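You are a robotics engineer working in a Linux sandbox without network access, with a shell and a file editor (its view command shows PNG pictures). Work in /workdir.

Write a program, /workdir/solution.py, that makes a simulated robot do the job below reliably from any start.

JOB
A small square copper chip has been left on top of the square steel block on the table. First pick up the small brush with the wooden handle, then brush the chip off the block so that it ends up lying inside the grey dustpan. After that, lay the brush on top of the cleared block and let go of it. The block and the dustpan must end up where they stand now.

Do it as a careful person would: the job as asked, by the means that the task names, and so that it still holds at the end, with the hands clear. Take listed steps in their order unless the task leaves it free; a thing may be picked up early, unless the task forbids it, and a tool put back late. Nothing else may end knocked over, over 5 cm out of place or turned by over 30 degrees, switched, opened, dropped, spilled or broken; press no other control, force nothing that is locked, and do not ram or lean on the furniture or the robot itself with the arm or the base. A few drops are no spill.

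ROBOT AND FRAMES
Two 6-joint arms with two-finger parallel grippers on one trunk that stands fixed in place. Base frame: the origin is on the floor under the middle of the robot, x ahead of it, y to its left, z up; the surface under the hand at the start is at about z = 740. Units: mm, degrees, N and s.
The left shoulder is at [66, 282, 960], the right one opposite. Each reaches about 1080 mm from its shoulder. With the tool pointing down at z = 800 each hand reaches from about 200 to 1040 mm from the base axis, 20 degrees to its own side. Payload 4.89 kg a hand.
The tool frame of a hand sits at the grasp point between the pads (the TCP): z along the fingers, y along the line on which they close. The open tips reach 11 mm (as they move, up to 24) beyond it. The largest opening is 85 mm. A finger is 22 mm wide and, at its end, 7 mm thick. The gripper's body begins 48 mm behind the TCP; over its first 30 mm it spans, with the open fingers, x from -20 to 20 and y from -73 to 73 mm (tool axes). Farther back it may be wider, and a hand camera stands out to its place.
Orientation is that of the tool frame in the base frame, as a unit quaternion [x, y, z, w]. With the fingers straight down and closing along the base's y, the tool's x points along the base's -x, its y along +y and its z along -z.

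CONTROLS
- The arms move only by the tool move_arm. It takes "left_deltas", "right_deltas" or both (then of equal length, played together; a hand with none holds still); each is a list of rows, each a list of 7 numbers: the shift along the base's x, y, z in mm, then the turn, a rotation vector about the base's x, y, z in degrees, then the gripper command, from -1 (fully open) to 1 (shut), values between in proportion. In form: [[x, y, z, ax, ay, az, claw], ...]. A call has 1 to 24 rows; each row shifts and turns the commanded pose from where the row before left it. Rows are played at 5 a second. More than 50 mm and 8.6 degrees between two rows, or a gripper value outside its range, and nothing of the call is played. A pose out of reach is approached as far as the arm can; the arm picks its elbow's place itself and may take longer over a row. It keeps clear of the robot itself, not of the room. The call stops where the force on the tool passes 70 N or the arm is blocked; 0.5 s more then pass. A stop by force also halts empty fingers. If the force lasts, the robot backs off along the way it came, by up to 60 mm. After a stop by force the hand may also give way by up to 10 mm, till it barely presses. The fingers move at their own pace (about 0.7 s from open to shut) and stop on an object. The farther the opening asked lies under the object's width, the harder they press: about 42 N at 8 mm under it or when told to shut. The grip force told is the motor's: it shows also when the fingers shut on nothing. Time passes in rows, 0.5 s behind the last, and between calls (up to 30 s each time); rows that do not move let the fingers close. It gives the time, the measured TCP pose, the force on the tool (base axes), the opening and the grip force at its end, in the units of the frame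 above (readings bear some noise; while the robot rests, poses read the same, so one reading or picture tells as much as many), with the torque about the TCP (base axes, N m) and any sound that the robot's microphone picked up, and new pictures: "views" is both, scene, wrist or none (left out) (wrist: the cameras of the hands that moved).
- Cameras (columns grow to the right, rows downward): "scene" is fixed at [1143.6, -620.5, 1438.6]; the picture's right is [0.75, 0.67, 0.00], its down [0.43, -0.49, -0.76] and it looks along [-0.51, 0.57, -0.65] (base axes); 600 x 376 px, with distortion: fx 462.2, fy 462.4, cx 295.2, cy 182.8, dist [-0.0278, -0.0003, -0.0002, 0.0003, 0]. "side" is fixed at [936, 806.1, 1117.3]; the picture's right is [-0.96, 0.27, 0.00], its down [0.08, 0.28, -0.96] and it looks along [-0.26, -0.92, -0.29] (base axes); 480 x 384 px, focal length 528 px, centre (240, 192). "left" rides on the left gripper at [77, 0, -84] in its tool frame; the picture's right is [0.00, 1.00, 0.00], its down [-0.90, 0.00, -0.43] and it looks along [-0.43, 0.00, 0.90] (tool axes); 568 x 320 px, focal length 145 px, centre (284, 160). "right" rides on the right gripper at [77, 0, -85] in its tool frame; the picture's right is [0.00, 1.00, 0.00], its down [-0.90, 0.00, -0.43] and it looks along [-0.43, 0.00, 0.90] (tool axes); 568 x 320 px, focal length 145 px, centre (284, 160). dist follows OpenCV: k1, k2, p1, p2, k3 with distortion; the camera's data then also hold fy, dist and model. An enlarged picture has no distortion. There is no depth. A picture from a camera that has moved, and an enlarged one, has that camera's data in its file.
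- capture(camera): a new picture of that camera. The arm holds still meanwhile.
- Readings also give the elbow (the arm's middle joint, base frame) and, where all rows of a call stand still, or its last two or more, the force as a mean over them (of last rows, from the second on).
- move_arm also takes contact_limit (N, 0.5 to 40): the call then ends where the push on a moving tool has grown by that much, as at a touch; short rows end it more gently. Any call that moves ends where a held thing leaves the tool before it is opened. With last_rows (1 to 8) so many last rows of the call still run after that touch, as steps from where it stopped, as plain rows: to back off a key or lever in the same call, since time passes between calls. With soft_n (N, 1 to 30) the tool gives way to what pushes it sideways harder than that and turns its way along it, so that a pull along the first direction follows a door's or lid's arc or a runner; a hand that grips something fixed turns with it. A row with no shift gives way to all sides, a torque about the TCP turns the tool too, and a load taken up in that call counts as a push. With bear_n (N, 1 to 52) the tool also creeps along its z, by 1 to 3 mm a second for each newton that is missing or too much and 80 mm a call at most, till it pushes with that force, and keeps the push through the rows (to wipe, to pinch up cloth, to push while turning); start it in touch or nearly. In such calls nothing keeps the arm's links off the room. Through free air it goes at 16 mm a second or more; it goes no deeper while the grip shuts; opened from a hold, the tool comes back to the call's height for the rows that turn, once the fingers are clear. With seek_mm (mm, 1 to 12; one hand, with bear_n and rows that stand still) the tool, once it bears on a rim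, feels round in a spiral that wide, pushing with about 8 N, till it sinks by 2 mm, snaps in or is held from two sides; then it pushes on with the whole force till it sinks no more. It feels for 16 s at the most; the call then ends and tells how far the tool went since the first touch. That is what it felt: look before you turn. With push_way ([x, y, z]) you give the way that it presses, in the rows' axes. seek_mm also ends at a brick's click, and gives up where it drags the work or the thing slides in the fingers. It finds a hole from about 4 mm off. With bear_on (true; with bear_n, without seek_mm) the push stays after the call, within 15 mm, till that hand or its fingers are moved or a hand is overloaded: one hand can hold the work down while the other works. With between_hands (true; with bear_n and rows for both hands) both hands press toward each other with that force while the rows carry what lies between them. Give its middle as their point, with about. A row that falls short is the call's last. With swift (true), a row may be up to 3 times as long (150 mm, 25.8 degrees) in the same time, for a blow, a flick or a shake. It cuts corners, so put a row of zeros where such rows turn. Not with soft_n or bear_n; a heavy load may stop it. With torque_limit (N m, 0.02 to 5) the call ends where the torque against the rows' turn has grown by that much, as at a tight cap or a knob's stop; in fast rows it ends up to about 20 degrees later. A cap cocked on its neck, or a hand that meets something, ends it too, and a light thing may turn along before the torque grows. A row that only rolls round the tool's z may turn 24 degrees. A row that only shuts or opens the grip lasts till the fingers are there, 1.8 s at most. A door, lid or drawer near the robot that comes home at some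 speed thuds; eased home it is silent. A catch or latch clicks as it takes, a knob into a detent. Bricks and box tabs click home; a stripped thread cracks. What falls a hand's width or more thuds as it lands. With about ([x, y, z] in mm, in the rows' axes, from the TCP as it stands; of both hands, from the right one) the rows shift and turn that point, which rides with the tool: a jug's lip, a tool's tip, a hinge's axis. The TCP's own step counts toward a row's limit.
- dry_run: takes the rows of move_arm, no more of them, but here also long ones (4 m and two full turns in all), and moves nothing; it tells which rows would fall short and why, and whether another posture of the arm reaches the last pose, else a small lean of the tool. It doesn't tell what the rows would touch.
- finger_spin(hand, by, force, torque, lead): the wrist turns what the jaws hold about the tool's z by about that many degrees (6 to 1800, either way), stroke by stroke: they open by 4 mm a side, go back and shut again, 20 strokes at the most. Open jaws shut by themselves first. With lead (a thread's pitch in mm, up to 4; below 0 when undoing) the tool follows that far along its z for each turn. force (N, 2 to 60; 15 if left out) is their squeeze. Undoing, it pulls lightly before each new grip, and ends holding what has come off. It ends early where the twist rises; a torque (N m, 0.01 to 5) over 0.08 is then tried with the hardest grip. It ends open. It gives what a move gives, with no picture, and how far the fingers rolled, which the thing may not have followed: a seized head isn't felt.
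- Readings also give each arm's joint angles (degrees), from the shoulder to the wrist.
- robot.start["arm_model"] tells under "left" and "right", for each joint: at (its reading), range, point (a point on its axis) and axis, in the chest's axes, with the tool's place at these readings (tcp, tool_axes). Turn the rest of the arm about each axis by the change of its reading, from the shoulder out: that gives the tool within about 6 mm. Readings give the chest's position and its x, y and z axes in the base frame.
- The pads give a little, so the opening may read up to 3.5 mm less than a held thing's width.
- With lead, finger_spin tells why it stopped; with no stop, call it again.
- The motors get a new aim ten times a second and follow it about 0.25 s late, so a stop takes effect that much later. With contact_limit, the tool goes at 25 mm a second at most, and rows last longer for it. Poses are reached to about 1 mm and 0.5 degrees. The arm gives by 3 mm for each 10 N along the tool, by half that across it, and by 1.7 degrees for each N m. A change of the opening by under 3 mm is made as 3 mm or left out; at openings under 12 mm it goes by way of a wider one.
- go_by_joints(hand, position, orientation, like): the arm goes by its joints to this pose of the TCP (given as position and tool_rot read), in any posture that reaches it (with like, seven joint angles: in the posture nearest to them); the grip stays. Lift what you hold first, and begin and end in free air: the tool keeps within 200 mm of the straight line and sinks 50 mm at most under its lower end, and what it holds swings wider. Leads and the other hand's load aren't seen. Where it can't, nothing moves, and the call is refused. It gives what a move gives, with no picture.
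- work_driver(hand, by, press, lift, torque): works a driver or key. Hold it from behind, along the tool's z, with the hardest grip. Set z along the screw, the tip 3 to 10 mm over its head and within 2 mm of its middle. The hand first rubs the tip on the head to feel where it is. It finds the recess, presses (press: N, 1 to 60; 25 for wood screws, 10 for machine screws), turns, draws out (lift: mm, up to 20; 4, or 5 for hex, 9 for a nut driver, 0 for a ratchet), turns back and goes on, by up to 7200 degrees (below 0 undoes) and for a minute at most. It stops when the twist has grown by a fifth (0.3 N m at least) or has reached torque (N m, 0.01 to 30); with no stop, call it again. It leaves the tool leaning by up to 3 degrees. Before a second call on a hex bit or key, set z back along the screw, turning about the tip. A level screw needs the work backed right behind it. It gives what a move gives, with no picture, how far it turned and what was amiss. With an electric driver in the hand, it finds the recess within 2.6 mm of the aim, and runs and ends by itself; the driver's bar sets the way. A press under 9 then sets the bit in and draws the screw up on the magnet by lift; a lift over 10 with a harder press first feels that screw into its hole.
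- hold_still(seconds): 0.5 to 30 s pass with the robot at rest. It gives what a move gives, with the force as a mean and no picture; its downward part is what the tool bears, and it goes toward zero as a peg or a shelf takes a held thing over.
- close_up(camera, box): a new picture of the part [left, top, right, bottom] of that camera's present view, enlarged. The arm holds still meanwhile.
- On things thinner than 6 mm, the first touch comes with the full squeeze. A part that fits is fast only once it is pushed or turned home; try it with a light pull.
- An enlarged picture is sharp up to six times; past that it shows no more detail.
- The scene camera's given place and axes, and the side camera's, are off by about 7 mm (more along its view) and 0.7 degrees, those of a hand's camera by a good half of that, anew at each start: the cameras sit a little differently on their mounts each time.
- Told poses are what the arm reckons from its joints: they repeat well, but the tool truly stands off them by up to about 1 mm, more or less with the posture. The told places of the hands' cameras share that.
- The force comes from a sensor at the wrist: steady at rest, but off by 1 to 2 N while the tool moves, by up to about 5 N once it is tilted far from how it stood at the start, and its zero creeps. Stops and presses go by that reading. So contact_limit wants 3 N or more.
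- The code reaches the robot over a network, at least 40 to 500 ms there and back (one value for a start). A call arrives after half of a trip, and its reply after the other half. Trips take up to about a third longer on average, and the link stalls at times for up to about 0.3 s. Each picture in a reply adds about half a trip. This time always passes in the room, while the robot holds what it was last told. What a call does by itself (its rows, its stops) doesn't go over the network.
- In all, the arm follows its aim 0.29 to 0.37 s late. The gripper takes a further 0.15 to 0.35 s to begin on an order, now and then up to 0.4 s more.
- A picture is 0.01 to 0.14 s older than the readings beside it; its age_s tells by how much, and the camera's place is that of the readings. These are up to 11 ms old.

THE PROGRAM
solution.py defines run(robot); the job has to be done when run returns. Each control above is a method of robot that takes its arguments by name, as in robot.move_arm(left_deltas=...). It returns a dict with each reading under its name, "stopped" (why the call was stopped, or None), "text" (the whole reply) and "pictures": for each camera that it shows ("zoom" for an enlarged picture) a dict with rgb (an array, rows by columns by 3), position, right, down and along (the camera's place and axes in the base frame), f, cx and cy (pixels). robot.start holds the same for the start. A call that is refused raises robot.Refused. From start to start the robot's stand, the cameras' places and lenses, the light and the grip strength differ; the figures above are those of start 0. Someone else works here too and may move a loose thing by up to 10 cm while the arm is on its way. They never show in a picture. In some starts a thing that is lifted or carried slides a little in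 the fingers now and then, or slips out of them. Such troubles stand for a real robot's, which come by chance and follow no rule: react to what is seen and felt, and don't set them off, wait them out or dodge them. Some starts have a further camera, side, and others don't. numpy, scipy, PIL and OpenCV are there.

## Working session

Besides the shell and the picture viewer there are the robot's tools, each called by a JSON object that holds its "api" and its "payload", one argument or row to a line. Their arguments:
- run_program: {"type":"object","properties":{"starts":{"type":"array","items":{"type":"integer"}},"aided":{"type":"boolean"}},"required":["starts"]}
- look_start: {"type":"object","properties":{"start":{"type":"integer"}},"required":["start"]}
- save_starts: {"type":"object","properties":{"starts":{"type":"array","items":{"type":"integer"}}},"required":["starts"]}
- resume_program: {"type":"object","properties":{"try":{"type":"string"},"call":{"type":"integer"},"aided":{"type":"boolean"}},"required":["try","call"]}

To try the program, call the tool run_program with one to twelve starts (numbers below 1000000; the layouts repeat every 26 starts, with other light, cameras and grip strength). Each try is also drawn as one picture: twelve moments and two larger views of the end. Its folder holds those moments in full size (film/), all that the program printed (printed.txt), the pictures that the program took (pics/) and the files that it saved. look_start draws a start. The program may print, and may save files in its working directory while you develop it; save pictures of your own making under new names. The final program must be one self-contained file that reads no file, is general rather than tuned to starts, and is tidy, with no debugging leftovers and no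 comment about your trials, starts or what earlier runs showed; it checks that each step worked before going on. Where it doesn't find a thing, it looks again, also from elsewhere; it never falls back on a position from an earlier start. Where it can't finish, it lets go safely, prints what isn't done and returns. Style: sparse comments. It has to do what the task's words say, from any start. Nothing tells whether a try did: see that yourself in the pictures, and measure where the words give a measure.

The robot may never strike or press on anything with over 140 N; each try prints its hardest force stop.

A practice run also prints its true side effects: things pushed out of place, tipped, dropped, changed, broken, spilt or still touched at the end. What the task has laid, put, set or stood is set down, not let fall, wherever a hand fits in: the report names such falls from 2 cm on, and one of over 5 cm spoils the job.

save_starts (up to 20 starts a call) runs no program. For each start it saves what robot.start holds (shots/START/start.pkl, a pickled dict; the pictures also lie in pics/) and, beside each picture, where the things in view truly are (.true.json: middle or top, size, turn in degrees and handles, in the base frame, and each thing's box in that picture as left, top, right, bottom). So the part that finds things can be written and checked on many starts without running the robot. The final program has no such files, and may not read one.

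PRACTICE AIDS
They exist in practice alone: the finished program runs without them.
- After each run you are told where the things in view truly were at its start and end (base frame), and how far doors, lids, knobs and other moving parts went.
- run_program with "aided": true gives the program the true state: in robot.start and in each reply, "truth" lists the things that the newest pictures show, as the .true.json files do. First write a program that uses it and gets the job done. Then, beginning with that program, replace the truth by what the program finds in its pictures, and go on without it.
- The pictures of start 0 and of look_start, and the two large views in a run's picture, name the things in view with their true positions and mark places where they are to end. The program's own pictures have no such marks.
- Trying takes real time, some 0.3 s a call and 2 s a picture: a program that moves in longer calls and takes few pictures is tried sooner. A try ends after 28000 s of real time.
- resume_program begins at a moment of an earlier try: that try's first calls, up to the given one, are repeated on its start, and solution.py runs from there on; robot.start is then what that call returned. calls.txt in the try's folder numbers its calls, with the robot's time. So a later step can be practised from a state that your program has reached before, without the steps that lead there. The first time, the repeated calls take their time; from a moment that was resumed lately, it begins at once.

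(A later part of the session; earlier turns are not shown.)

```bash
cd /workdir && ls -la . src && cat src/a_vision.py
```

```text
.:
total 136
drwxr-xr-x  8 agent agent 4096 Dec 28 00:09 .
drwxr-xr-x 22 root  root  4096 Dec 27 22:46 ..
-rw-r--r--  1 agent agent 4070 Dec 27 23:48 exp.py
-rw-r--r--  1 agent agent  214 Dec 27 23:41 exp_t.txt
-rw-r--r--  1 agent agent  656 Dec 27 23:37 geo.py
-rw-r--r--  1 agent agent 7436 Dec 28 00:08 hand.pkl
-rw-r--r--  1 agent agent 1978 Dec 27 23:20 kin.py
-rw-r--r--  1 agent agent 2210 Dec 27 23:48 lib0.py
-rw-r--r--  1 agent agent  716 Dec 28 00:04 m.py
-rw-r--r--  1 agent agent 2065 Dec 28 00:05 mounts.pkl
drwxr-xr-x  2 agent agent 4096 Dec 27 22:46 pics
drwxr-xr-x 29 agent agent 4096 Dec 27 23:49 runs
drwxr-xr-x 42 agent agent 4096 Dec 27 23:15 shots
-rw-r--r--  1 agent agent 6280 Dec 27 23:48 solution.py
drwxr-xr-x  2 agent agent 4096 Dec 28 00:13 src
drwxr-xr-x  3 agent agent 4096 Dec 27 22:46 start0
-rw-r--r--  1 agent agent 1067 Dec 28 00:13 t1.py
-rw-r--r--  1 agent agent 1007 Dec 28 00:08 t10.py
-rw-r--r--  1 agent agent 1848 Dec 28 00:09 t11.py
-rw-r--r--  1 agent agent  396 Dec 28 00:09 t12.py
-rw-r--r--  1 agent agent 1112 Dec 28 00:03 t2.py
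-rw-r--r--  1 agent agent 3126 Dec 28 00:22 t3.py
-rw-r--r--  1 agent agent  869 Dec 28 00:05 t4.py
-rw-r--r--  1 agent agent 2174 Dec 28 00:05 t5.py
-rw-r--r--  1 agent agent  996 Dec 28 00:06 t6.py
-rw-r--r--  1 agent agent  389 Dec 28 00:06 t7.py
-rw-r--r--  1 agent agent 4223 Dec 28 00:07 t8.py
-rw-r--r--  1 agent agent 2129 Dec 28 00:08 t9.py
-rw-r--r--  1 agent agent  384 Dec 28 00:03 t_show.py
-rw-r--r--  1 agent agent 1350 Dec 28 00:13 tl.py
drwxr-xr-x  2 agent agent 4096 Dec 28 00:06 view

src:
total 44
drwxr-xr-x 2 agent agent  4096 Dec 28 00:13 .
drwxr-xr-x 8 agent agent  4096 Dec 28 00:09 ..
-rw-r--r-- 1 agent agent 17997 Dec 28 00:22 a_vision.py
-rw-r--r-- 1 agent agent 13558 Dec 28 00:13 old_vision.txt
"""Brush a chip off a bench block into a dustpan, then lay the brush on the block.

The left hand takes the brush. The right hand slides the pan up to the block and
tips its lip to just under the block's top, so that the chip is brushed straight
across into it. The pan then goes back and the brush is laid down.
"""
from collections import namedtuple

import cv2
import numpy as np
from scipy.spatial.transform import Rotation

# Sizes in mm. Each thing's frame has its origin on its underside and z up.
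TABLE = 740.0
BLOCK_HALF, BLOCK_HIGH, BASE_HALF, BASE_HIGH = 50.0, 30.0, 60.0, 10.0
BLOCK_TOP = TABLE + BLOCK_HIGH
CHIP_HALF, CHIP_HIGH = 15.0, 7.0
# Pan: origin in the middle of the lip, x out of its mouth. Floor: height by depth.
PAN_LONG, PAN_HALF, PAN_HIGH = 218.5, 122.5, 50.0
PAN_FLOOR = ((-5, 0, 40, 43, 52), (0, 0.5, 8, 8, 4.5))
PAN_GRIP = (-303.5, 0.0, 50.0)
# Brush: origin under its middle, x toward the head.
BRUSH_AXIS = 11.0
BRUSH_TIP, BRUSH_GRIP = (82.0, 0.0, 0.0), (-35.0, 0.0, BRUSH_AXIS)


# ---------------------------------------------------------------- geometry

def pose(place=(0, 0, 0), yaw=0.0, pitch=0.0):
    """A 4x4 pose; a positive pitch dips its x axis."""
    T = np.eye(4)
    T[:3, :3] = Rotation.from_euler("ZY", [yaw, pitch], degrees=True).as_matrix()
    T[:3, 3] = place
    return T


def nudge(step):
    T = np.eye(4)
    T[:3, :3] = Rotation.from_rotvec(step[3:], degrees=True).as_matrix()
    T[:3, 3] = step[:3]
    return T


def at(T, points):
    return np.asarray(points, float) @ T[:3, :3].T + T[:3, 3]


def inv(T):
    return np.linalg.inv(T)


def raised(T, by):
    return pose((0, 0, by)) @ T


def yaw_of(T):
    return float(np.degrees(np.arctan2(T[1, 0], T[0, 0])))


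def pitch_of(T):
    return float(-np.degrees(np.arcsin(np.clip(T[2, 0], -1, 1))))


def turn_of(R):
    return Rotation.from_matrix(R[:3, :3]).as_rotvec(degrees=True)


def wrap(angle, period=360.0):
    return (angle + period / 2) % period - period / 2


def apart(A, B):
    return float(np.linalg.norm(A[:2, 3] - B[:2, 3]))


def alike(A, B, mm, degrees):
    return apart(A, B) < mm and abs(wrap(yaw_of(A) - yaw_of(B))) < degrees


def levelled(T, z=TABLE):
    return pose((T[0, 3], T[1, 3], z), yaw_of(T))


def slab(x0, x1, half, z0, z1, corner=0.0):
    rim = [(x, s * (half - corner)) for x in (x0, x1) for s in (-1, 1)]
    rim += [(x, s * half) for x in (x0 + corner, x1 - corner) for s in (-1, 1)]
    return np.array([(x, y, z) for x, y in rim for z in (z0, z1)], float)


def rod(*rings):
    turn = np.linspace(0, 2 * np.pi, 16, endpoint=False)
    return np.array([(x, r * np.cos(a), z + r * np.sin(a)) for x, z, r in rings for a in turn])


def hulls(view, parts, T):
    """For each convex part: its outline's corners, their pixels, edge normals and lengths."""
    for part in parts:
        uv = view.project(at(T, part))
        order = cv2.convexHull(uv.astype(np.float32), returnPoints=False)[:, 0]
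        edge = np.roll(uv[order], -1, 0) - uv[order]
        length = np.maximum(np.linalg.norm(edge, axis=1), 1e-6)
        yield part[order], uv[order], edge[:, ::-1] * (1, -1) / length[:, None], length


def solid_outline(view, parts, T):
    """Points on the silhouette of convex parts (their own frame), with pixel normals."""
    shapes = list(hulls(view, parts, T))
    points, normals = [], []
    for own, (corners, _, normal, length) in enumerate(shapes):
        ends = np.cumsum(length)
        run = np.arange(1.0, ends[-1], max(2.0, ends[-1] / 600))
        side = np.searchsorted(ends, run)
        share = (1 - (ends[side] - run) / length[side])[:, None]
        P = corners[side] * (1 - share) + np.roll(corners, -1, 0)[side] * share
        uv = view.project(at(T, P))
        free = np.ones(len(P), bool)
        for other, (_, rim, outward, _) in enumerate(shapes):
            if other != own:
                free &= ((uv[:, None] - rim) * outward).sum(2).max(1) > 0.5
        points.append(P[free])
        normals.append(normal[side][free])
    return np.vstack(points), np.vstack(normals)


def wire_outline(view, wires, T):
    """The same for straight edges, given clockwise for one half of a symmetric thing."""
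    wires = np.concatenate([wires, wires[:, ::-1] * (1, -1, 1)])
    share = np.linspace(0.15, 0.85, 10)[None, :, None]
    edge = np.diff(view.project(at(T, wires)), axis=1)[:, 0]
    normal = edge[:, ::-1] * (1, -1) / np.linalg.norm(edge, axis=1)[:, None]
    points = wires[:, :1] * (1 - share) + wires[:, 1:] * share
    return points.reshape(-1, 3), np.repeat(normal, share.size, 0)


# shade: the map in which the thing stands out. pattern: (map, sign, x0, x1, y0, y1)
# patches at the height level, which repeat after a turn by period.
Shape = namedtuple("Shape", "name outline parts shade pattern level period",
                   defaults=((), 0.0, 360))

BRUSH = Shape(
    "brush", solid_outline,
    [np.vstack([slab(28, 85, 9, 13, 19, 1), slab(29.3, 83.7, 7.7, 11.5, 20.5, 1)]),
     slab(36, BRUSH_TIP[0], 6.5, 0, 12),
     rod((15, BRUSH_AXIS, 7), (28, BRUSH_AXIS, 7)),
     rod((-85, BRUSH_AXIS, 7), (-83, BRUSH_AXIS, 9), (13, BRUSH_AXIS, 9), (15, BRUSH_AXIS, 7))],
    "warm",
    [("wood", 1, -78, -30, -5, 5), ("wood", 1, -30, 30, -5, 5), ("wood", 1, 30, 78, -5, 5),
     ("wood", -1, -85, 85, 20, 30), ("wood", -1, -85, 85, -30, -20),
     ("wood", -1, 95, 135, -12, 12), ("wood", -1, -135, -95, -12, 12)],
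    13.0, 180)
BLOCK = Shape(
    "block", solid_outline,
    [np.vstack([slab(-BASE_HALF, BASE_HALF, BASE_HALF, 3, 7, 5),
                slab(-57, 57, 57, 0, BASE_HIGH, 5)]),
     slab(-BLOCK_HALF, BLOCK_HALF, BLOCK_HALF, BASE_HIGH, BLOCK_HIGH)],
    "dark",
    [("thing", 1, 0, 56, -56, 56), ("thing", 1, -56, 0, -56, 56),
     ("thing", 1, -56, 56, 0, 56), ("thing", 1, -56, 56, -56, 0),
     ("thing", -1, 72, 92, -60, 60), ("thing", -1, -92, -72, -60, 60),
     ("thing", -1, -60, 60, 72, 92), ("thing", -1, -60, 60, -92, -72)],
    12.0, 90)
PAN = Shape(
    "dustpan", solid_outline,
    [np.array([(x, s * y, z) for s in (-1, 1) for x, y, z in (
        (0, 120, 0.5), (-11, PAN_HALF, 0), (-11, PAN_HALF, 4), (-168, PAN_HALF, PAN_HIGH),
        (-PAN_LONG, PAN_HALF, PAN_HIGH), (-PAN_LONG, PAN_HALF, 0))], float),
     rod((-PAN_LONG, 44, 10), (-285, 49, 11), (-335, 53, 9.5), (-343, 54, 4))],
    "dark",
    [("black", 1, -34, -6, 0, 105), ("black", 1, -34, -6, -105, 0),
     ("black", -1, -110, -50, -70, 70), ("thing", 1, -180, -50, -110, 110),
     ("thing", -1, 5, 20, -120, 120),
     ("thing", -1, -30, 0, 135, 160), ("thing", -1, -30, 0, -160, -135)],
    4.0)
# Edges of the fully open gripper that its own camera sees (tool frame).
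GRIPPER = Shape(
    "gripper", wire_outline,
    np.array([[(9.2, -53.6, -27.0), (9.2, -53.6, -5.0)],
              [(9.4, -48.4, 5.3), (9.4, -41.9, 5.3)],
              [(9.4, -41.9, 5.3), (-9.4, -41.9, 5.3)],
              [(-9.4, -41.9, 5.3), (-9.4, -41.9, -28.0)],
              [(20.15, -26.75, -73.0), (20.15, -38.9, -58.7)],
              [(20.15, -31.55, -50.3), (20.15, -20.3, -63.5)],
              [(15.15, -13.0, -55.0), (15.15, -6.7, -55.0)],
              [(15.15, -6.7, -55.0), (15.15, 0.0, -57.0)]]),
    "dark")


# ---------------------------------------------------------------- seeing

class View:
    """A picture, its camera, and maps of it that are scaled by the table's colour."""

    HAND = np.array([(70, 320), (150, 243), (205, 220), (212, 172),
                     (356, 172), (363, 220), (418, 243), (498, 320)])
    WORK = (450.0, 1200.0, -650.0, 650.0)

    def __init__(self, picture, hand_camera=None):
        """hand_camera: the pose of the hand's camera that took the picture, if one did."""
        self.on_hand = hand_camera is not None
        self.T = hand_camera if self.on_hand else self.told(picture)
        self.focal = np.array([picture["f"], picture.get("fy", picture["f"])], float)
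        self.centre = np.array([picture["cx"], picture["cy"]], float) - 0.5
        self.dist = np.array(picture.get("dist", np.zeros(5)), float)
        rgb = cv2.GaussianBlur(np.asarray(picture["rgb"], np.float32), (0, 0), 0.6)
        self.clear = np.ones(rgb.shape[:2], np.float32)
        if self.on_hand:
            cv2.fillPoly(self.clear, [self.HAND], 0)
        r, g, b = (rgb / self.table_colour(rgb)).transpose(2, 0, 1)
        light = (r + g + b) / 3
        wood = np.clip(((r - b) / (r + b + 0.15) - 0.12) / 0.12, 0, 1)
        self.maps = {
            "dark": -light, "warm": r - b, "red": r - g, "wood": wood,
            "copper": np.clip(np.maximum(r - g - 0.08, r - b - 0.2) / 0.08, 0, 1),
            "thing": np.maximum(np.clip((0.84 - light) / 0.14, 0, 1), wood),
            "black": np.clip((0.50 - light) / 0.14, 0, 1)}

    @staticmethod
    def told(picture):
        T = np.eye(4)
        T[:3] = np.column_stack([picture[k] for k in ("right", "down", "along", "position")])
        return T

    @staticmethod
    def grid(area, step, z):
        x, y = np.meshgrid(np.arange(area[0], area[1], step), np.arange(area[2], area[3], step))
        return np.stack([x, y, np.full(x.shape, z)], -1)

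    @staticmethod
    def sample(image, uv):
        return cv2.remap(image, uv.astype(np.float32), None, cv2.INTER_LINEAR)

    def table_colour(self, rgb):
        uv = self.project(self.grid((620, 1100, -450, 450), 8, TABLE))
        colours = self.sample(rgb, uv)[self.sample(self.clear, uv) > 0.99]
        if len(colours) < 50:
            colours = rgb.reshape(-1, 3)
        light = colours.sum(1)
        return np.maximum(np.median(colours[light >= np.median(light)], axis=0), 20)

    def project(self, points):
        p = (np.asarray(points, float) - self.T[:3, 3]) @ self.T[:3, :3]
        x, y = (np.clip(p[..., k] / np.maximum(p[..., 2], 1.0), -30, 30) for k in (0, 1))
        k1, k2, p1, p2, k3 = self.dist
        r2 = np.minimum(x * x + y * y, 1.5)
        gain = 1 + r2 * (k1 + r2 * (k2 + r2 * k3))
        bent = np.stack([x * gain + 2 * p1 * x * y + p2 * (r2 + 2 * x * x),
                         y * gain + 2 * p2 * x * y + p1 * (r2 + 2 * y * y)], -1)
        return bent * self.focal + self.centre

    def hide(self, shape, T):
        """Leave the pixels of this thing out of later searches."""
        for _, rim, _, _ in hulls(self, shape.parts, T):
            rim = [np.round(rim).astype(np.int32)]
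            cv2.fillPoly(self.clear, rim, 0)
            cv2.polylines(self.clear, rim, True, 0, 5)


def search(view, shape, near=None, step=3.0):
    """The best matches of a shape's pattern in the picture as seen from above."""
    x0, x1, y0, y1 = area = View.WORK if near is None else (
        near[0, 3] - 300, near[0, 3] + 300, near[1, 3] - 300, near[1, 3] + 300)
    middle = ((x0 + x1) / 2, (y0 + y1) / 2, TABLE)
    half = np.hypot(x1 - x0, y1 - y0) / 2
    uv = view.project(view.grid(area, step, TABLE + shape.level))
    seen = view.sample(view.clear, uv)
    above = {name: view.sample(view.maps[name], uv) * seen for name, *_ in shape.pattern}
    above["seen"] = seen
    size, pad = int(2 * half / step), int(200 / step)
    found = []
    for yaw in np.arange(0, shape.period, 6.0):
        T = pose(middle, yaw) @ pose((-half, -half, 0))
        warp = np.column_stack([T[:2, :2], (T[:2, 3] - (x0, y0)) / step])
        sums = {name: cv2.integral(np.pad(cv2.warpAffine(
            image, warp, (size, size), flags=cv2.WARP_INVERSE_MAP | cv2.INTER_LINEAR), pad),
            sdepth=cv2.CV_32F) for name, image in above.items()}
        scores = []
        for name, sign, *box in shape.pattern:
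            a, b, c, d = (pad + int(round(v / step + 0.5)) for v in box)
            total, weight = (S[d:d + size:2, b:b + size:2] - S[c:c + size:2, b:b + size:2]
                             - S[d:d + size:2, a:a + size:2] + S[c:c + size:2, a:a + size:2]
                             for S in (sums[name], sums["seen"]))
            doubt = 0.15 * ((b - a) * (d - c) - weight) + 1e-3
            share = (total + 0.5 * doubt) / (weight + doubt)
            scores.append(share if sign > 0 else 1 - share)
        score = (np.min(scores, 0) + np.mean(scores, 0)) / 2
        row, col = np.unravel_index(score.argmax(), score.shape)
        found.append((float(score[row, col]), T @ pose((2 * col * step, 2 * row * step, 0))))
    best = []
    for score, T in sorted(found, key=lambda item: -item[0]):
        if score > 0.55 and all(apart(T, other) > 40 for other in best):
            best.append(T)
    return best[:3]


def edges(view, shape, T, reach, masked):
    """Silhouette points with normals, the picture's edges along these, and which were met."""
    P, normal = shape.outline(view, shape.parts, T)
    if not len(P):
        return P, normal, normal, np.zeros(0, bool), np.zeros(0, bool)
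    uv = view.project(at(T, P))
    t = np.arange(-reach - 1.5, reach + 1.6, 0.5)
    line = uv[:, None] + normal[:, None] * t[None, :, None]
    visible = view.sample(view.clear if masked else np.ones_like(view.clear), line).min(1) > 0.99
    profile = view.sample(view.maps[shape.shade], line)
    drop = profile[:, :-2] - profile[:, 2:]
    t = t[1:-1]
    peak = (drop[:, 1:-1] >= drop[:, :-2]) & (drop[:, 1:-1] >= drop[:, 2:])
    k = (drop[:, 1:-1] * peak * np.exp(-0.5 * (t[1:-1] / reach) ** 2)).argmax(1) + 1
    rows = np.arange(len(P))
    a, b, c = drop[rows, k - 1], drop[rows, k], drop[rows, k + 1]
    offset = t[k] + 0.5 * np.clip((c - a) / np.maximum(2 * (2 * b - a - c), 1e-6), -0.5, 0.5)
    hit = visible & peak[rows, k - 1] & (b > 0.03)
    return P, normal, uv + normal * offset[:, None], visible, hit


# How far a guess may be off along and about its own axes (mm, degrees).
FLAT = (30, 30, 0.01, 0.01, 0.01, 10)
LEANING = (30, 30, 20, 0.01, 10, 10)
IN_JAWS = (15, 2, 5, 0.01, 6, 1)
FROM_AFAR = (30, 30, 20, 0.01, 0.01, 10)
ON_MOUNT = (30, 30, 30, 0.5, 0.5, 0.5)


def fit(views, shape, guess, spread, reaches=(10, 6, 4, 2.5, 2, 2), masked=True):
    """Fit the silhouette to the pictures' edges. Gives the pose and the share that matches."""
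    x, prior = np.zeros(6), 1 / np.array(spread, float)
    for reach in reaches:
        seen = [(view, *edges(view, shape, guess @ nudge(x), reach, masked)) for view in views]
        if sum(hit.sum() for *_, hit in seen) < 20:
            return guess, 0.0

        def misses(step):
            T = guess @ nudge(step)
            return np.concatenate([((view.project(at(T, P[hit])) - uv[hit]) * n[hit]).sum(1)
                                   for view, P, n, uv, _, hit in seen])

        miss = misses(x)
        J = np.column_stack([(misses(x + 0.1 * e) - miss) / 0.1 for e in np.eye(6)])
        for scale in (1.0, 0.6, 0.35, 0.25):
            w = 1 / (1 + (miss / (scale * reach)) ** 2)
            move = np.linalg.solve(J.T @ (J * w[:, None]) + np.diag(prior ** 2),
                                   -J.T @ (w * miss) - prior ** 2 * x)
            x, miss = x + move, miss + J @ move
    visible = np.concatenate([v for *_, v, _ in seen])
    match = np.clip(1.8 - np.abs(miss), 0, 1).sum()
    return guess @ nudge(x), float(match / (visible.sum() + 0.3 * (~visible).sum()))


def best_fit(views, shape, guesses, spread, **how):
    return max((fit(views, shape, guess, spread, **how) for guess in guesses),
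               key=lambda result: result[1])


def lengthwise(T, shifts=(0, -12, 12, -24, 24)):
    return [T @ pose((x, 0, 0)) for x in shifts]


def neck_contrast(view, T):
    """How much less like wood the brush is where its ferrule should be than opposite it."""
    x = np.linspace(-80, 80, 161)
    P = np.stack(np.broadcast_arrays(x[None], np.array([-4, 0, 4])[:, None], 16), -1)
    red = view.sample(view.maps["red"], view.project(at(T, P))).mean(0)
    return float(red[abs(x + 21) < 7].mean() - red[abs(x - 21) < 7].mean())


def find(view, shape, near=None):
    """Pose of a thing in the picture, or None."""
    spread = FROM_AFAR if not view.on_hand else FLAT if shape is BLOCK else LEANING
    guesses = search(view, shape, near) + ([] if near is None else [near])
    if not guesses:
        return None
    T, _ = best_fit([view], shape, guesses, spread)
    T, share = best_fit([view], shape, lengthwise(T), spread)
    if shape is BRUSH and neck_contrast(view, T) < 0:
        T, share = best_fit([view], shape, lengthwise(T @ pose(yaw=180)), spread)
    return T if share > 0.5 else None


def find_mount(picture, tool):
    """The true place of a hand's camera in the tool frame, from the open gripper's outline."""
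    view = View(picture, View.told(picture))
    guesses = [tool @ pose((x, y, z)) for x in (-4, 4) for y in (-3, 3) for z in (0, 10)]
    T, share = best_fit([view], GRIPPER, guesses, ON_MOUNT, masked=False)
    return inv(T) @ view.T if share > 0.7 else None


def find_chip(view, ground, near, step=1.5):
    """Middle of the chip's underside, or None. ground gives the height under points."""
    P = view.grid((near[0] - 200, near[0] + 200, near[1] - 200, near[1] + 200), step, 0.0)
    P[..., 2] = ground(P)
    uv = view.project(P + (0, 0, CHIP_HIGH / 2))
    seen = view.sample(view.clear, uv)
    copper = view.sample(view.maps["copper"], uv) * seen
    ray = view.T[:3, 3] - P
    for height in (10, 15, 20, 25, 30):
        over = P + ray * (height - CHIP_HIGH / 2) / ray[..., 2:]
        copper *= ground(over) < over[..., 2]

    def mean(image, mm):
        return cv2.blur(image, (2 * int(mm / step / 2) + 1,) * 2)

    core, close, wide = mean(copper, 21), mean(copper, 48), mean(copper, 72)
    around = (wide * 72 ** 2 - close * 48 ** 2) / (72 ** 2 - 48 ** 2)
    score = np.minimum(core, 2.5 * close) - 2 * around - 4 * (1 - mean(seen, 39))
    row, col = np.unravel_index(score.argmax(), score.shape)
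    if score[row, col] < 0.55:
        return None
    place = P[row, col]
    for _ in range(3):
        weight = copper * (np.linalg.norm(P[..., :2] - place[:2], axis=2) < 2 * CHIP_HALF)
        place = np.tensordot(weight, P, 2) / weight.sum()
    return place
```

```bash
cd /workdir && cat lib0.py exp.py && cat tl.py && cat t3.py
```

```text
import numpy as np, cv2, json, pickle
from scipy.spatial.transform import Rotation as Rot
np.set_printoptions(precision=1,suppress=True,linewidth=150)
UP=np.array([0,0,1.])
def frame(beta,tilt):
    b,t=np.radians([beta,tilt]); h=np.array([np.cos(b),np.sin(b),0])
    z=h*np.sin(t)-UP*np.cos(t); x=h*np.cos(t)+UP*np.sin(t)
    return np.c_[x,np.cross(z,x),z]
def proj(c,P):
    d=np.array(P,float)-c['position']
    z=d@c['along']
    return c['cx']+c['f']*(d@c['right'])/z, c['cy']+c['f']*(d@c['down'])/z
class Arm:
    def __init__(s,robot,hand):
        s.r=robot; s.hand=hand; s.last=robot.start; s.grip=-1 if robot.start[hand+'_width']>60 else 1
    @property
    def p(s): return np.array(s.last[s.hand+'_position'],float)
    @property
    def R(s): return Rot.from_quat(s.last[s.hand+'_tool_rot']).as_matrix()
    def rows(s,rows,**kw):
        s.last=s.r.move_arm(**{s.hand+'_deltas':[list(map(float,r)) for r in rows]},**kw)
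        l=s.last
        if l['stopped']: print('   STOP',s.hand,l['clock'],l['stopped'][:70])
        return l
    def go(s,p,R=None,step=40,turn=8,**kw):
        d=np.array(p,float)-s.p
        w=np.zeros(3) if R is None else Rot.from_matrix(R@s.R.T).as_rotvec(degrees=True)
        n=max(1,int(np.ceil(np.linalg.norm(d)/step)),int(np.ceil(np.linalg.norm(w)/turn)))
        row=[*(d/n),*(w/n),s.grip]
        while n>0:
            k=min(n,24); n-=k
            l=s.rows([row]*k,**kw)
            if l['stopped']: break
        return l
    def set(s,g,**kw):
        s.grip=g; return s.rows([[0]*6+[g]]*2,**kw)
def truth(l):
    return {t['name']:t for t in l['truth'] if 'centre' in t}
def show(robot,names=('copper offcut','dustpan','steel bench block','brass brush')):
    r=robot.capture(camera='scene'); T=truth(r)
    print('      T:',*[f"{n[:6]} {T[n]['centre']} y{T[n]['yaw']} t{T[n]['tilt']};" for n in names if n in T])
    return T
def zoom(robot,cam,c,P,w,name):
    u,v=proj(c,P); H,W=c['rgb'].shape[:2]; h=w*H/W
    u=np.clip(u,w,W-w); v=np.clip(v,h,H-h)
    r=robot.close_up(camera=cam,box=[int(u-w),int(v-h),int(u+w),int(v+h)])
    z=r['pictures']['zoom']
    cv2.imwrite(name+'.png',z['rgb'][:,:,::-1]); pickle.dump(z,open(name+'.pkl','wb'))
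    return z
G=45
LOG=[]
def run(robot):
    try: main(robot)
    finally: pickle.dump(LOG,open('log.pkl','wb'))
def main(robot):
    A=Arm(robot,'left'); B=Arm(robot,'right')
    K={}
    def see(cam,tag):
        r=robot.capture(camera=cam)
        for rr in (r,robot.capture(camera='scene')):
            for t in rr['truth']: K[t['name'][:3]+('T' if 'top' in t else '')]=t
        LOG.append((tag,cam,r['pictures'][cam],dict(K),A.last['left_position'],A.last['left_tool_rot'],B.last['right_position'],B.last['right_tool_rot'],rr['pictures']['scene']))
    def hd(a): return np.array([np.cos(np.radians(a)),np.sin(np.radians(a)),0])
    see('left','start'); K0=dict(K); y0=K['ste']['centre'][1]
    A.grip=-0.1
    h=np.array(K['bra']['handles'][0])
    A.go([h[0],h[1]+40,920],frame(-90,20))
    for d in(110,60,60):
        see('left','pre'); h=np.array(K['bra']['handles'][0]); beta=K['bra']['yaw']+90; R=frame(beta,G)
        A.go(h-R[:,2]*d,R)
    see('left','pre')
    A.go(h-R[:,2]*12+UP*5,R,step=15); see('left','at')
    l=A.set(1); see('left','held'); print('w',l['left_width'],l['left_finger_force'],'moved',[k for k in K0 if 'centre' in K[k] and np.linalg.norm(np.subtract(K[k]['centre'],K0[k]['centre']))>8])
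    if l['left_width']<10: return
    b=K['bra']; loc=A.R.T@(np.array([*b['centre'][:2],740])+hd(beta)*82-A.p)
    c0=A.R.T@(np.array(b['centre'])-A.p)
    def inhand(tag):
        see('left',tag); b=K['bra']; d=A.R.T@(np.array(b['centre'])-A.p)-c0
        pitch=G-np.degrees(np.arccos(-A.R[2,2]))
        if np.linalg.norm(d)>2.5: print('  slid',tag,d,b['tilt'],round(pitch),A.last['left_width'])
        if A.last['left_width']<10: raise SystemExit
    def tipto(P,pitch,**kw):
        R=frame(-90,G-pitch); return A.go(np.array(P)-R@loc,R,**kw)
    def chip(tag):
        c=np.array(K['cop']['centre']); lip=K['dusT']['top'][1]+133.5
        print(' ',tag,'chip in %.0f x %.0f z %.0f tilt %d'%(lip-c[1],c[0]-K['dusT']['top'][0],c[2],K['cop']['tilt']),'panz',K['dusT']['top'][2]); return c,lip
    A.go(A.p+UP*50); inhand('lift')
    R=frame(90,40); B.grip=0.0
    t=np.array(K['dusT']['top']); h=np.array([t[0],t[1]-170,790.])
    B.go([h[0],h[1],950],frame(90,0))
    B.go(h-R[:,2]*90,R); see('right','ppre')
    t=np.array(K['dusT']['top']); h=np.array([t[0],t[1]-170,790.])
    if np.linalg.norm(t-K0['dusT']['top'])>5: print('PAN MOVED',t)
    B.go(h-R[:,2]*2,R,step=15); l=B.set(1); see('right','pheld')
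    heel=B.R.T@(np.array([t[0],t[1]-85,740])-B.p)
    def panto(x,lip,th,**kw):
        R=frame(90,40+th); l=B.go(np.array([x,lip-218.5,740])-R@heel,R,**kw); see('right','pan')
        if l['right_width']<10: print('pan lost'); raise SystemExit
    e=y0-50
    panto(800,e-25,0,step=12); panto(800,e-25,6.3,turn=1.5)
    for i in range(3):
        z=K['dusT']['top'][2]; print('  panz',z)
        if z>=752: break
        heel+=B.R.T@UP*(753-z)*0.9; panto(800,e-25,6.3)
    panto(800,e+6,6.3,step=3,contact_limit=5); print('  lip gap',e-K['dusT']['top'][1]-133.5,'panz',K['dusT']['top'][2],'block',K['ste']['centre'])
    tipto([800,y0+75,795],15); inhand('look'); c,lip=chip('before')
    tipto([c[0],c[1]+28,772],15,step=10); inhand('down')
    tipto([c[0],e-70,772],15,step=50); A.go(A.p+UP*15); tipto([800,e+30,795],15); inhand('swept'); chip('swept')
    panto(800,e-55,6.3,step=8); chip('back'); panto(800,e-55,0,turn=1.5); inhand('flat'); c,lip=chip('flat')
    d=lip-c[1]-25
    def zz(d): return np.interp(d,[-5,0,40,43,52],[742.5,743,749.5,749.5,747])
    def pp(d): return np.interp(d,[-10,60],[35,18])
    if d<70:
        tipto([c[0],lip-d,790],pp(d)); tipto([c[0],lip-d,zz(d)],pp(d),step=10)
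        for d2 in (0,40,43,52,75,100):
            if d2>d: tipto([c[0],lip-d2,zz(d2)],pp(d2),step=10)
        A.go(A.p+[0,15,40]); 
    tipto([800,e+10,795],15); inhand('pushed'); chip('pushed')
    panto(t[0],t[1]+133.5,0,step=12); chip('home')
    B.set(0); B.go(B.p-B.R[:,2]*80); see('right','done')
    tipto([800,y0-78,790],0); inhand('over'); tipto([800,y0-78,770.5],0,step=5); A.set(-0.2); A.go(A.p-A.R[:,2]*80); see('left','done')
import pickle,json,glob,time,sys
exec(open('src/a_vision.py').read())
np.set_printoptions(precision=2,suppress=True,linewidth=170)
SH={'brush':BRUSH,'block':BLOCK,'pan':PAN}
def truths(K):
    o={}
    b=K.get('bra')
    if b: o['brush']=pose((*b['centre'][:2],740),b['yaw']+90)
    b=K.get('ste')
    if b: o['block']=pose((*b['centre'][:2],740),b['yaw'])
    b=K.get('dusT')
    if b: o['pan']=pose((*b['top'][:2],740),b['yaw'])@pose((133.5,0,0))
    b=K.get('cop')
    if b: o['chip']=np.array(b['centre'])
    return o
def tool(p,q):
    T=np.eye(4); T[:3,:3]=Rotation.from_quat(q).as_matrix(); T[:3,3]=p; return T
def load(s):
    d=pickle.load(open(f'shots/{s}/start.pkl','rb')); K={}
    for f in glob.glob(f'shots/{s}/pics/*.true.json'):
        for t in json.load(open(f))['things']: K[t['name'][:3]+('T' if 'top' in t else '')]=t
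    return d,truths(K)
def rel(T,G):
    D=inv(G)@T
    return np.r_[D[:3,3],wrap(yaw_of(D),360),pitch_of(D)]
def draw(view,pic,shape,T,scale=4):
    im=cv2.resize(pic['rgb'],None,fx=scale,fy=scale,interpolation=cv2.INTER_CUBIC)
    P,n=shape.outline(view,shape.parts,T); uv=(view.project(at(T,P))+.5)*scale-.5
    for u,v in uv: cv2.circle(im,(int(round(u)),int(round(v))),1,(0,0,255),-1)
    lo=np.maximum(uv.min(0)-30,0).astype(int);hi=(uv.max(0)+30).astype(int)
    return im[lo[1]:hi[1],lo[0]:hi[0],::-1]
exec(open('tl.py').read())
from collections import defaultdict
def ground(block,pan):
    def g(P):
        b=at(inv(block),P); q=at(inv(levelled(pan)),P); d=-q[...,0]
        z=np.where((d>0)&(d<PAN_LONG)&(abs(q[...,1])<PAN_HALF),pan[2,3]-d*pan[2,0]+np.interp(d,*PAN_FLOOR),TABLE)
        return np.where(abs(b[...,:2]).max(-1)<BLOCK_HALF,BLOCK_TOP,z)
    return g
R=defaultdict(list)
for s in range(12):
    L=pickle.load(open(f'runs/013_start{s}/log.pkl','rb')); d,G0=load(s); n=0
    M={h:find_mount(d['pictures'][h],tool(d[h+'_position'],d[h+'_tool_rot'])) for h in('left','right')}
    H=None; Hp=None; pan=G0['pan']; print('start',s)
    for e in L:
        tag,cam,pic,K=e[:4]; G=truths(K); T=tool(*(e[4:6] if cam=='left' else e[6:8])); v=View(pic,T@M[cam])
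        if tag=='pre': tag+=str(n); n+=1
        if tag in('pre1','pre3'):
            B=find(v,BRUSH,G['brush']@pose((20,15,0),8)); R['brush',tag].append(rel(B,G['brush']) if B is not None else np.full(5,99))
        if tag in('lift','look','flat'):
            if H is not None: v.hide(BRUSH,T@H)
            B=find(v,BLOCK,G['block']@pose((20,25,0),3)); R['block',tag].append(rel(B,G['block']) if B is not None else np.full(5,99))
        if tag=='ppre':
            B=find(v,PAN,G['pan']@pose((20,25,0),3)); R['pan',tag].append(rel(B,G['pan']) if B is not None else np.full(5,99))
        if cam=='left' and tag in('held','lift','look','down','swept','flat','pushed','over'):
            if H is None: H=inv(T)@G['brush']; H0=None
            B,sh=best_fit([v],BRUSH,[T@H@pose((x,0,0),0,p) for x in(0,-10,10) for p in(0,6)],IN_JAWS,masked=False)
            H=inv(T)@B
            if H0 is None: H0=H; bias=inv(B)@G['brush']
            C=B@bias; b=K['bra']; c=at(C,(0,0,10.3)); R['inhand',tag].append(np.r_[c-b['centre'],pitch_of(C)-b['tilt'],sh])
            slide=np.linalg.norm(at(H,BRUSH_TIP)-at(H0,BRUSH_TIP))
            if slide>2: print('    ',tag,'slide %.1f'%slide,R['inhand',tag][-1])
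        if cam=='right' and tag in('pheld','pan'):
            if Hp is None: Hp=inv(T)@G['pan']
            B,sh=best_fit([v],PAN,[T@Hp],LEANING); Hp=inv(T)@B; pan=B
            top=at(B,(-133.5,0,5))
            R['pan',tag].append(np.r_[top-K['dusT']['top'],at(B,(-PAN_LONG,0,0))[2]-740,sh])
            if s<3 or sh<.8: print('    pan lip %.1f heel %.1f pitch %.2f'%(B[2,3],at(B,(-PAN_LONG,0,0))[2],pitch_of(B)),R['pan',tag][-1])
        if tag in('lift','look','swept','flat','pushed','pan','done','over'):
            if cam=='left' and tag!='done': v.hide(BRUSH,T@H)
            elif tag=='done' and cam=='left': v.hide(BRUSH,levelled(G['brush'],770))
            c=find_chip(v,ground(G['block'],pan),G['chip']+(15,20,0)); c2=find_chip(View(e[8]),ground(G['block'],pan),G['chip'])
            R['chip',tag+cam].append(np.full(3,np.nan) if c is None else c+(0,0,3.5)-G['chip']); R['chips',tag+cam].append(np.full(3,np.nan) if c2 is None else c2+(0,0,3.5)-G['chip'])
for k in sorted(R): a=np.array(R[k]); print('  %-20s'%' '.join(k),np.nanmedian(a,0),np.nanstd(a,0),np.nanmax(abs(a),0),'min %.2f'%np.nanmin(a[:,-1]),'miss',np.isnan(a[:,0]).sum(),len(a))
```

View /workdir/start0/pics/000_scene.png

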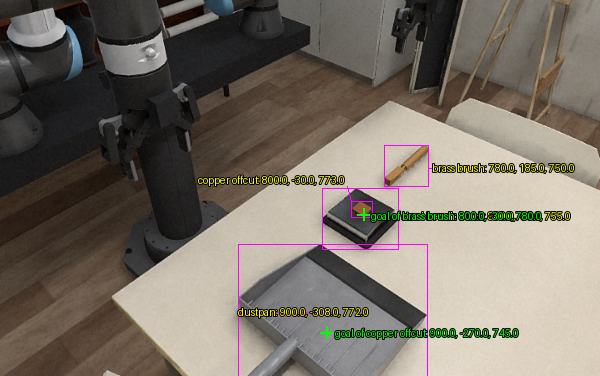

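```bash
cd /workdir && cat shots/0/pics/000_scene.true.json | python3 -m json.tool --compact; ls runs runs/013_start0; sed -n 1,60p runs/013_start0/printed.txt; sed -n 1,30p runs/013_start0/calls.txt; cat kin.py
```

```text
{"time_s":0.0,"things":[{"name":"brass brush","centre":[780.0,185.0,750.0],"size":[18.0,170.0,21.0],"yaw":-180.0,"tilt":0,"foot_top_z":[740.0,761.0],"handles":[[780.0,220.0,751.0]],"box":[384,145,428,186]},{"name":"copper offcut","centre":[800.0,-30.0,773.0],"size":[30.0,30.0,7.0],"yaw":90.0,"tilt":0,"foot_top_z":[770.0,777.0],"box":[351,201,372,217]},{"name":"dustpan","top":[900.0,-270.0,745.0],"size":[143.0,202.0],"yaw":90.0},{"name":"steel bench block","centre":[800.0,-30.0,755.0],"size":[120.0,120.0,30.0],"yaw":90.0,"tilt":0,"foot_top_z":[740.0,770.0],"box":[322,188,398,249]},{"name":"dustpan","centre":[900.0,-308.0,772.0],"size":[343.0,245.0,64.0],"yaw":90.0,"tilt":0,"foot_top_z":[740.0,804.0],"handles":[[900.0,-426.0,789.0]],"box":[238,244,427,380]}]}
runs:
003_start3
004_start3
005_start3
006_start3
007_start3
008_start3
009_start3
010_start3
011_start3
012_start0
012_start1
012_start2
012_start3
012_start4
012_start5
013_start0
013_start1
013_start10
013_start11
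013_start2
013_start3
013_start4
013_start5
013_start6
013_start7
013_start8
013_start9

runs/013_start0:
calls.txt
film
film.png
log.pkl
pics
printed.txt
solution.py
w 18.1 42.1 moved []
  panz 752.0
   STOP right 33.2 stopped in row 11 (right hand): the force on the tool changed by as mu
  lip gap -0.5 panz 753.0 block [800.0, -30.0, 755.0]
  before chip in -50 x 1 z 773 tilt 0 panz 753.0
  swept chip in 26 x -1 z 766 tilt 4 panz 753.0
  back chip in 26 x 1 z 767 tilt 4 panz 753.0
  flat chip in 26 x -1 z 748 tilt 10 panz 745.0
  pushed chip in 116 x -1 z 747 tilt 1 panz 745.0
  home chip in 116 x -1 z 748 tilt 0 panz 745.0
1 0.1 s capture
2 0.2 s capture
3 3.4 s move_arm
4 3.5 s capture
5 3.6 s capture
6 5.1 s move_arm
7 5.2 s capture
8 5.4 s capture
9 6.7 s move_arm
10 6.7 s capture
11 6.9 s capture
12 7.8 s move_arm
13 7.9 s capture
14 8.0 s capture
15 9.4 s move_arm
16 9.5 s capture
17 9.6 s capture
18 11.9 s move_arm
19 12.0 s capture
20 12.1 s capture
21 13.3 s move_arm
22 13.3 s capture
23 13.5 s capture
24 16.7 s move_arm
25 19.2 s move_arm
26 19.3 s capture
27 19.5 s capture
28 22.4 s move_arm
29 24.9 s move_arm
30 25.0 s capture
import pickle,numpy as np
from scipy.spatial.transform import Rotation as Rot
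from scipy.optimize import least_squares
d=pickle.load(open('/workdir/shots/0/start.pkl','rb'))
AM=d['arm_model']
def fk(hand,q):
    m=AM[hand]; R=np.eye(3); t=np.zeros(3)
    for i in range(7):
        if i==2: continue
        a=np.array(m['axis'][i]); p=np.array(m['point'][i])
        Ri=Rot.from_rotvec(a/np.linalg.norm(a)*np.radians(q[i]-m['at'][i])).as_matrix()
        t=t+R@(p-Ri@p); R=R@Ri
    return R@np.array(m['tcp'])+t+[0,0,960.2], R@np.array(m['tool_axes']).T
def ik(hand,p,R,q0=None):
    m=AM[hand]; q0=np.array(m['at'] if q0 is None else q0)
    def f(q):
        pp,RR=fk(hand,q); return np.r_[pp-p,200*Rot.from_matrix(RR@R.T).as_rotvec(),q[2]]
    lo=np.array([-170,-95,-1,2,-66,-170,-400.]);hi=np.array([170,112,1,164,273,170,400.])
    r=least_squares(f,q0,bounds=(lo,hi))
    return r.x,np.linalg.norm(r.fun)
def frame(beta,tilt):
    b,t=np.radians([beta,tilt]); h=np.array([np.cos(b),np.sin(b),0]); up=np.array([0,0,1.])
    z=h*np.sin(t)-up*np.cos(t); x=h*np.cos(t)+up*np.sin(t)
    return np.c_[x,np.cross(z,x),z]
if __name__=='__main__':
    for hand,p,b,t in [('left',[780,220,765],-90,35),('left',[780,320,765],-90,35),('left',[780,420,765],-90,35),('left',[880,220,765],-90,35),('left',[880,320,765],-90,35),
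        ('left',[880,-110,800],-90,0),('left',[880,-110,800],-90,15),('left',[880,-110,800],-90,25),('left',[880,-110,800],-90,35),
        ('left',[830,-120,800],-65,0),('left',[830,-120,800],-65,15),('left',[830,-120,800],-65,25),('left',[830,-140,800],-55,20),
        ('left',[810,-200,780],0,20),('left',[810,-200,780],0,30),('left',[850,-200,780],0,35),
        ('right',[900,-426,789],90,0),('right',[900,-326,789],90,0),('right',[780,320,760],90,45),('right',[780,220,760],90,35)]:
        q0=np.array(AM[hand]['at']); q0[6]=100 if b<-30 else -150
        q,e=ik(hand,np.array(p,float),frame(b,t),q0)
        print(hand,p,b,t,np.round(q),round(e,1))
```

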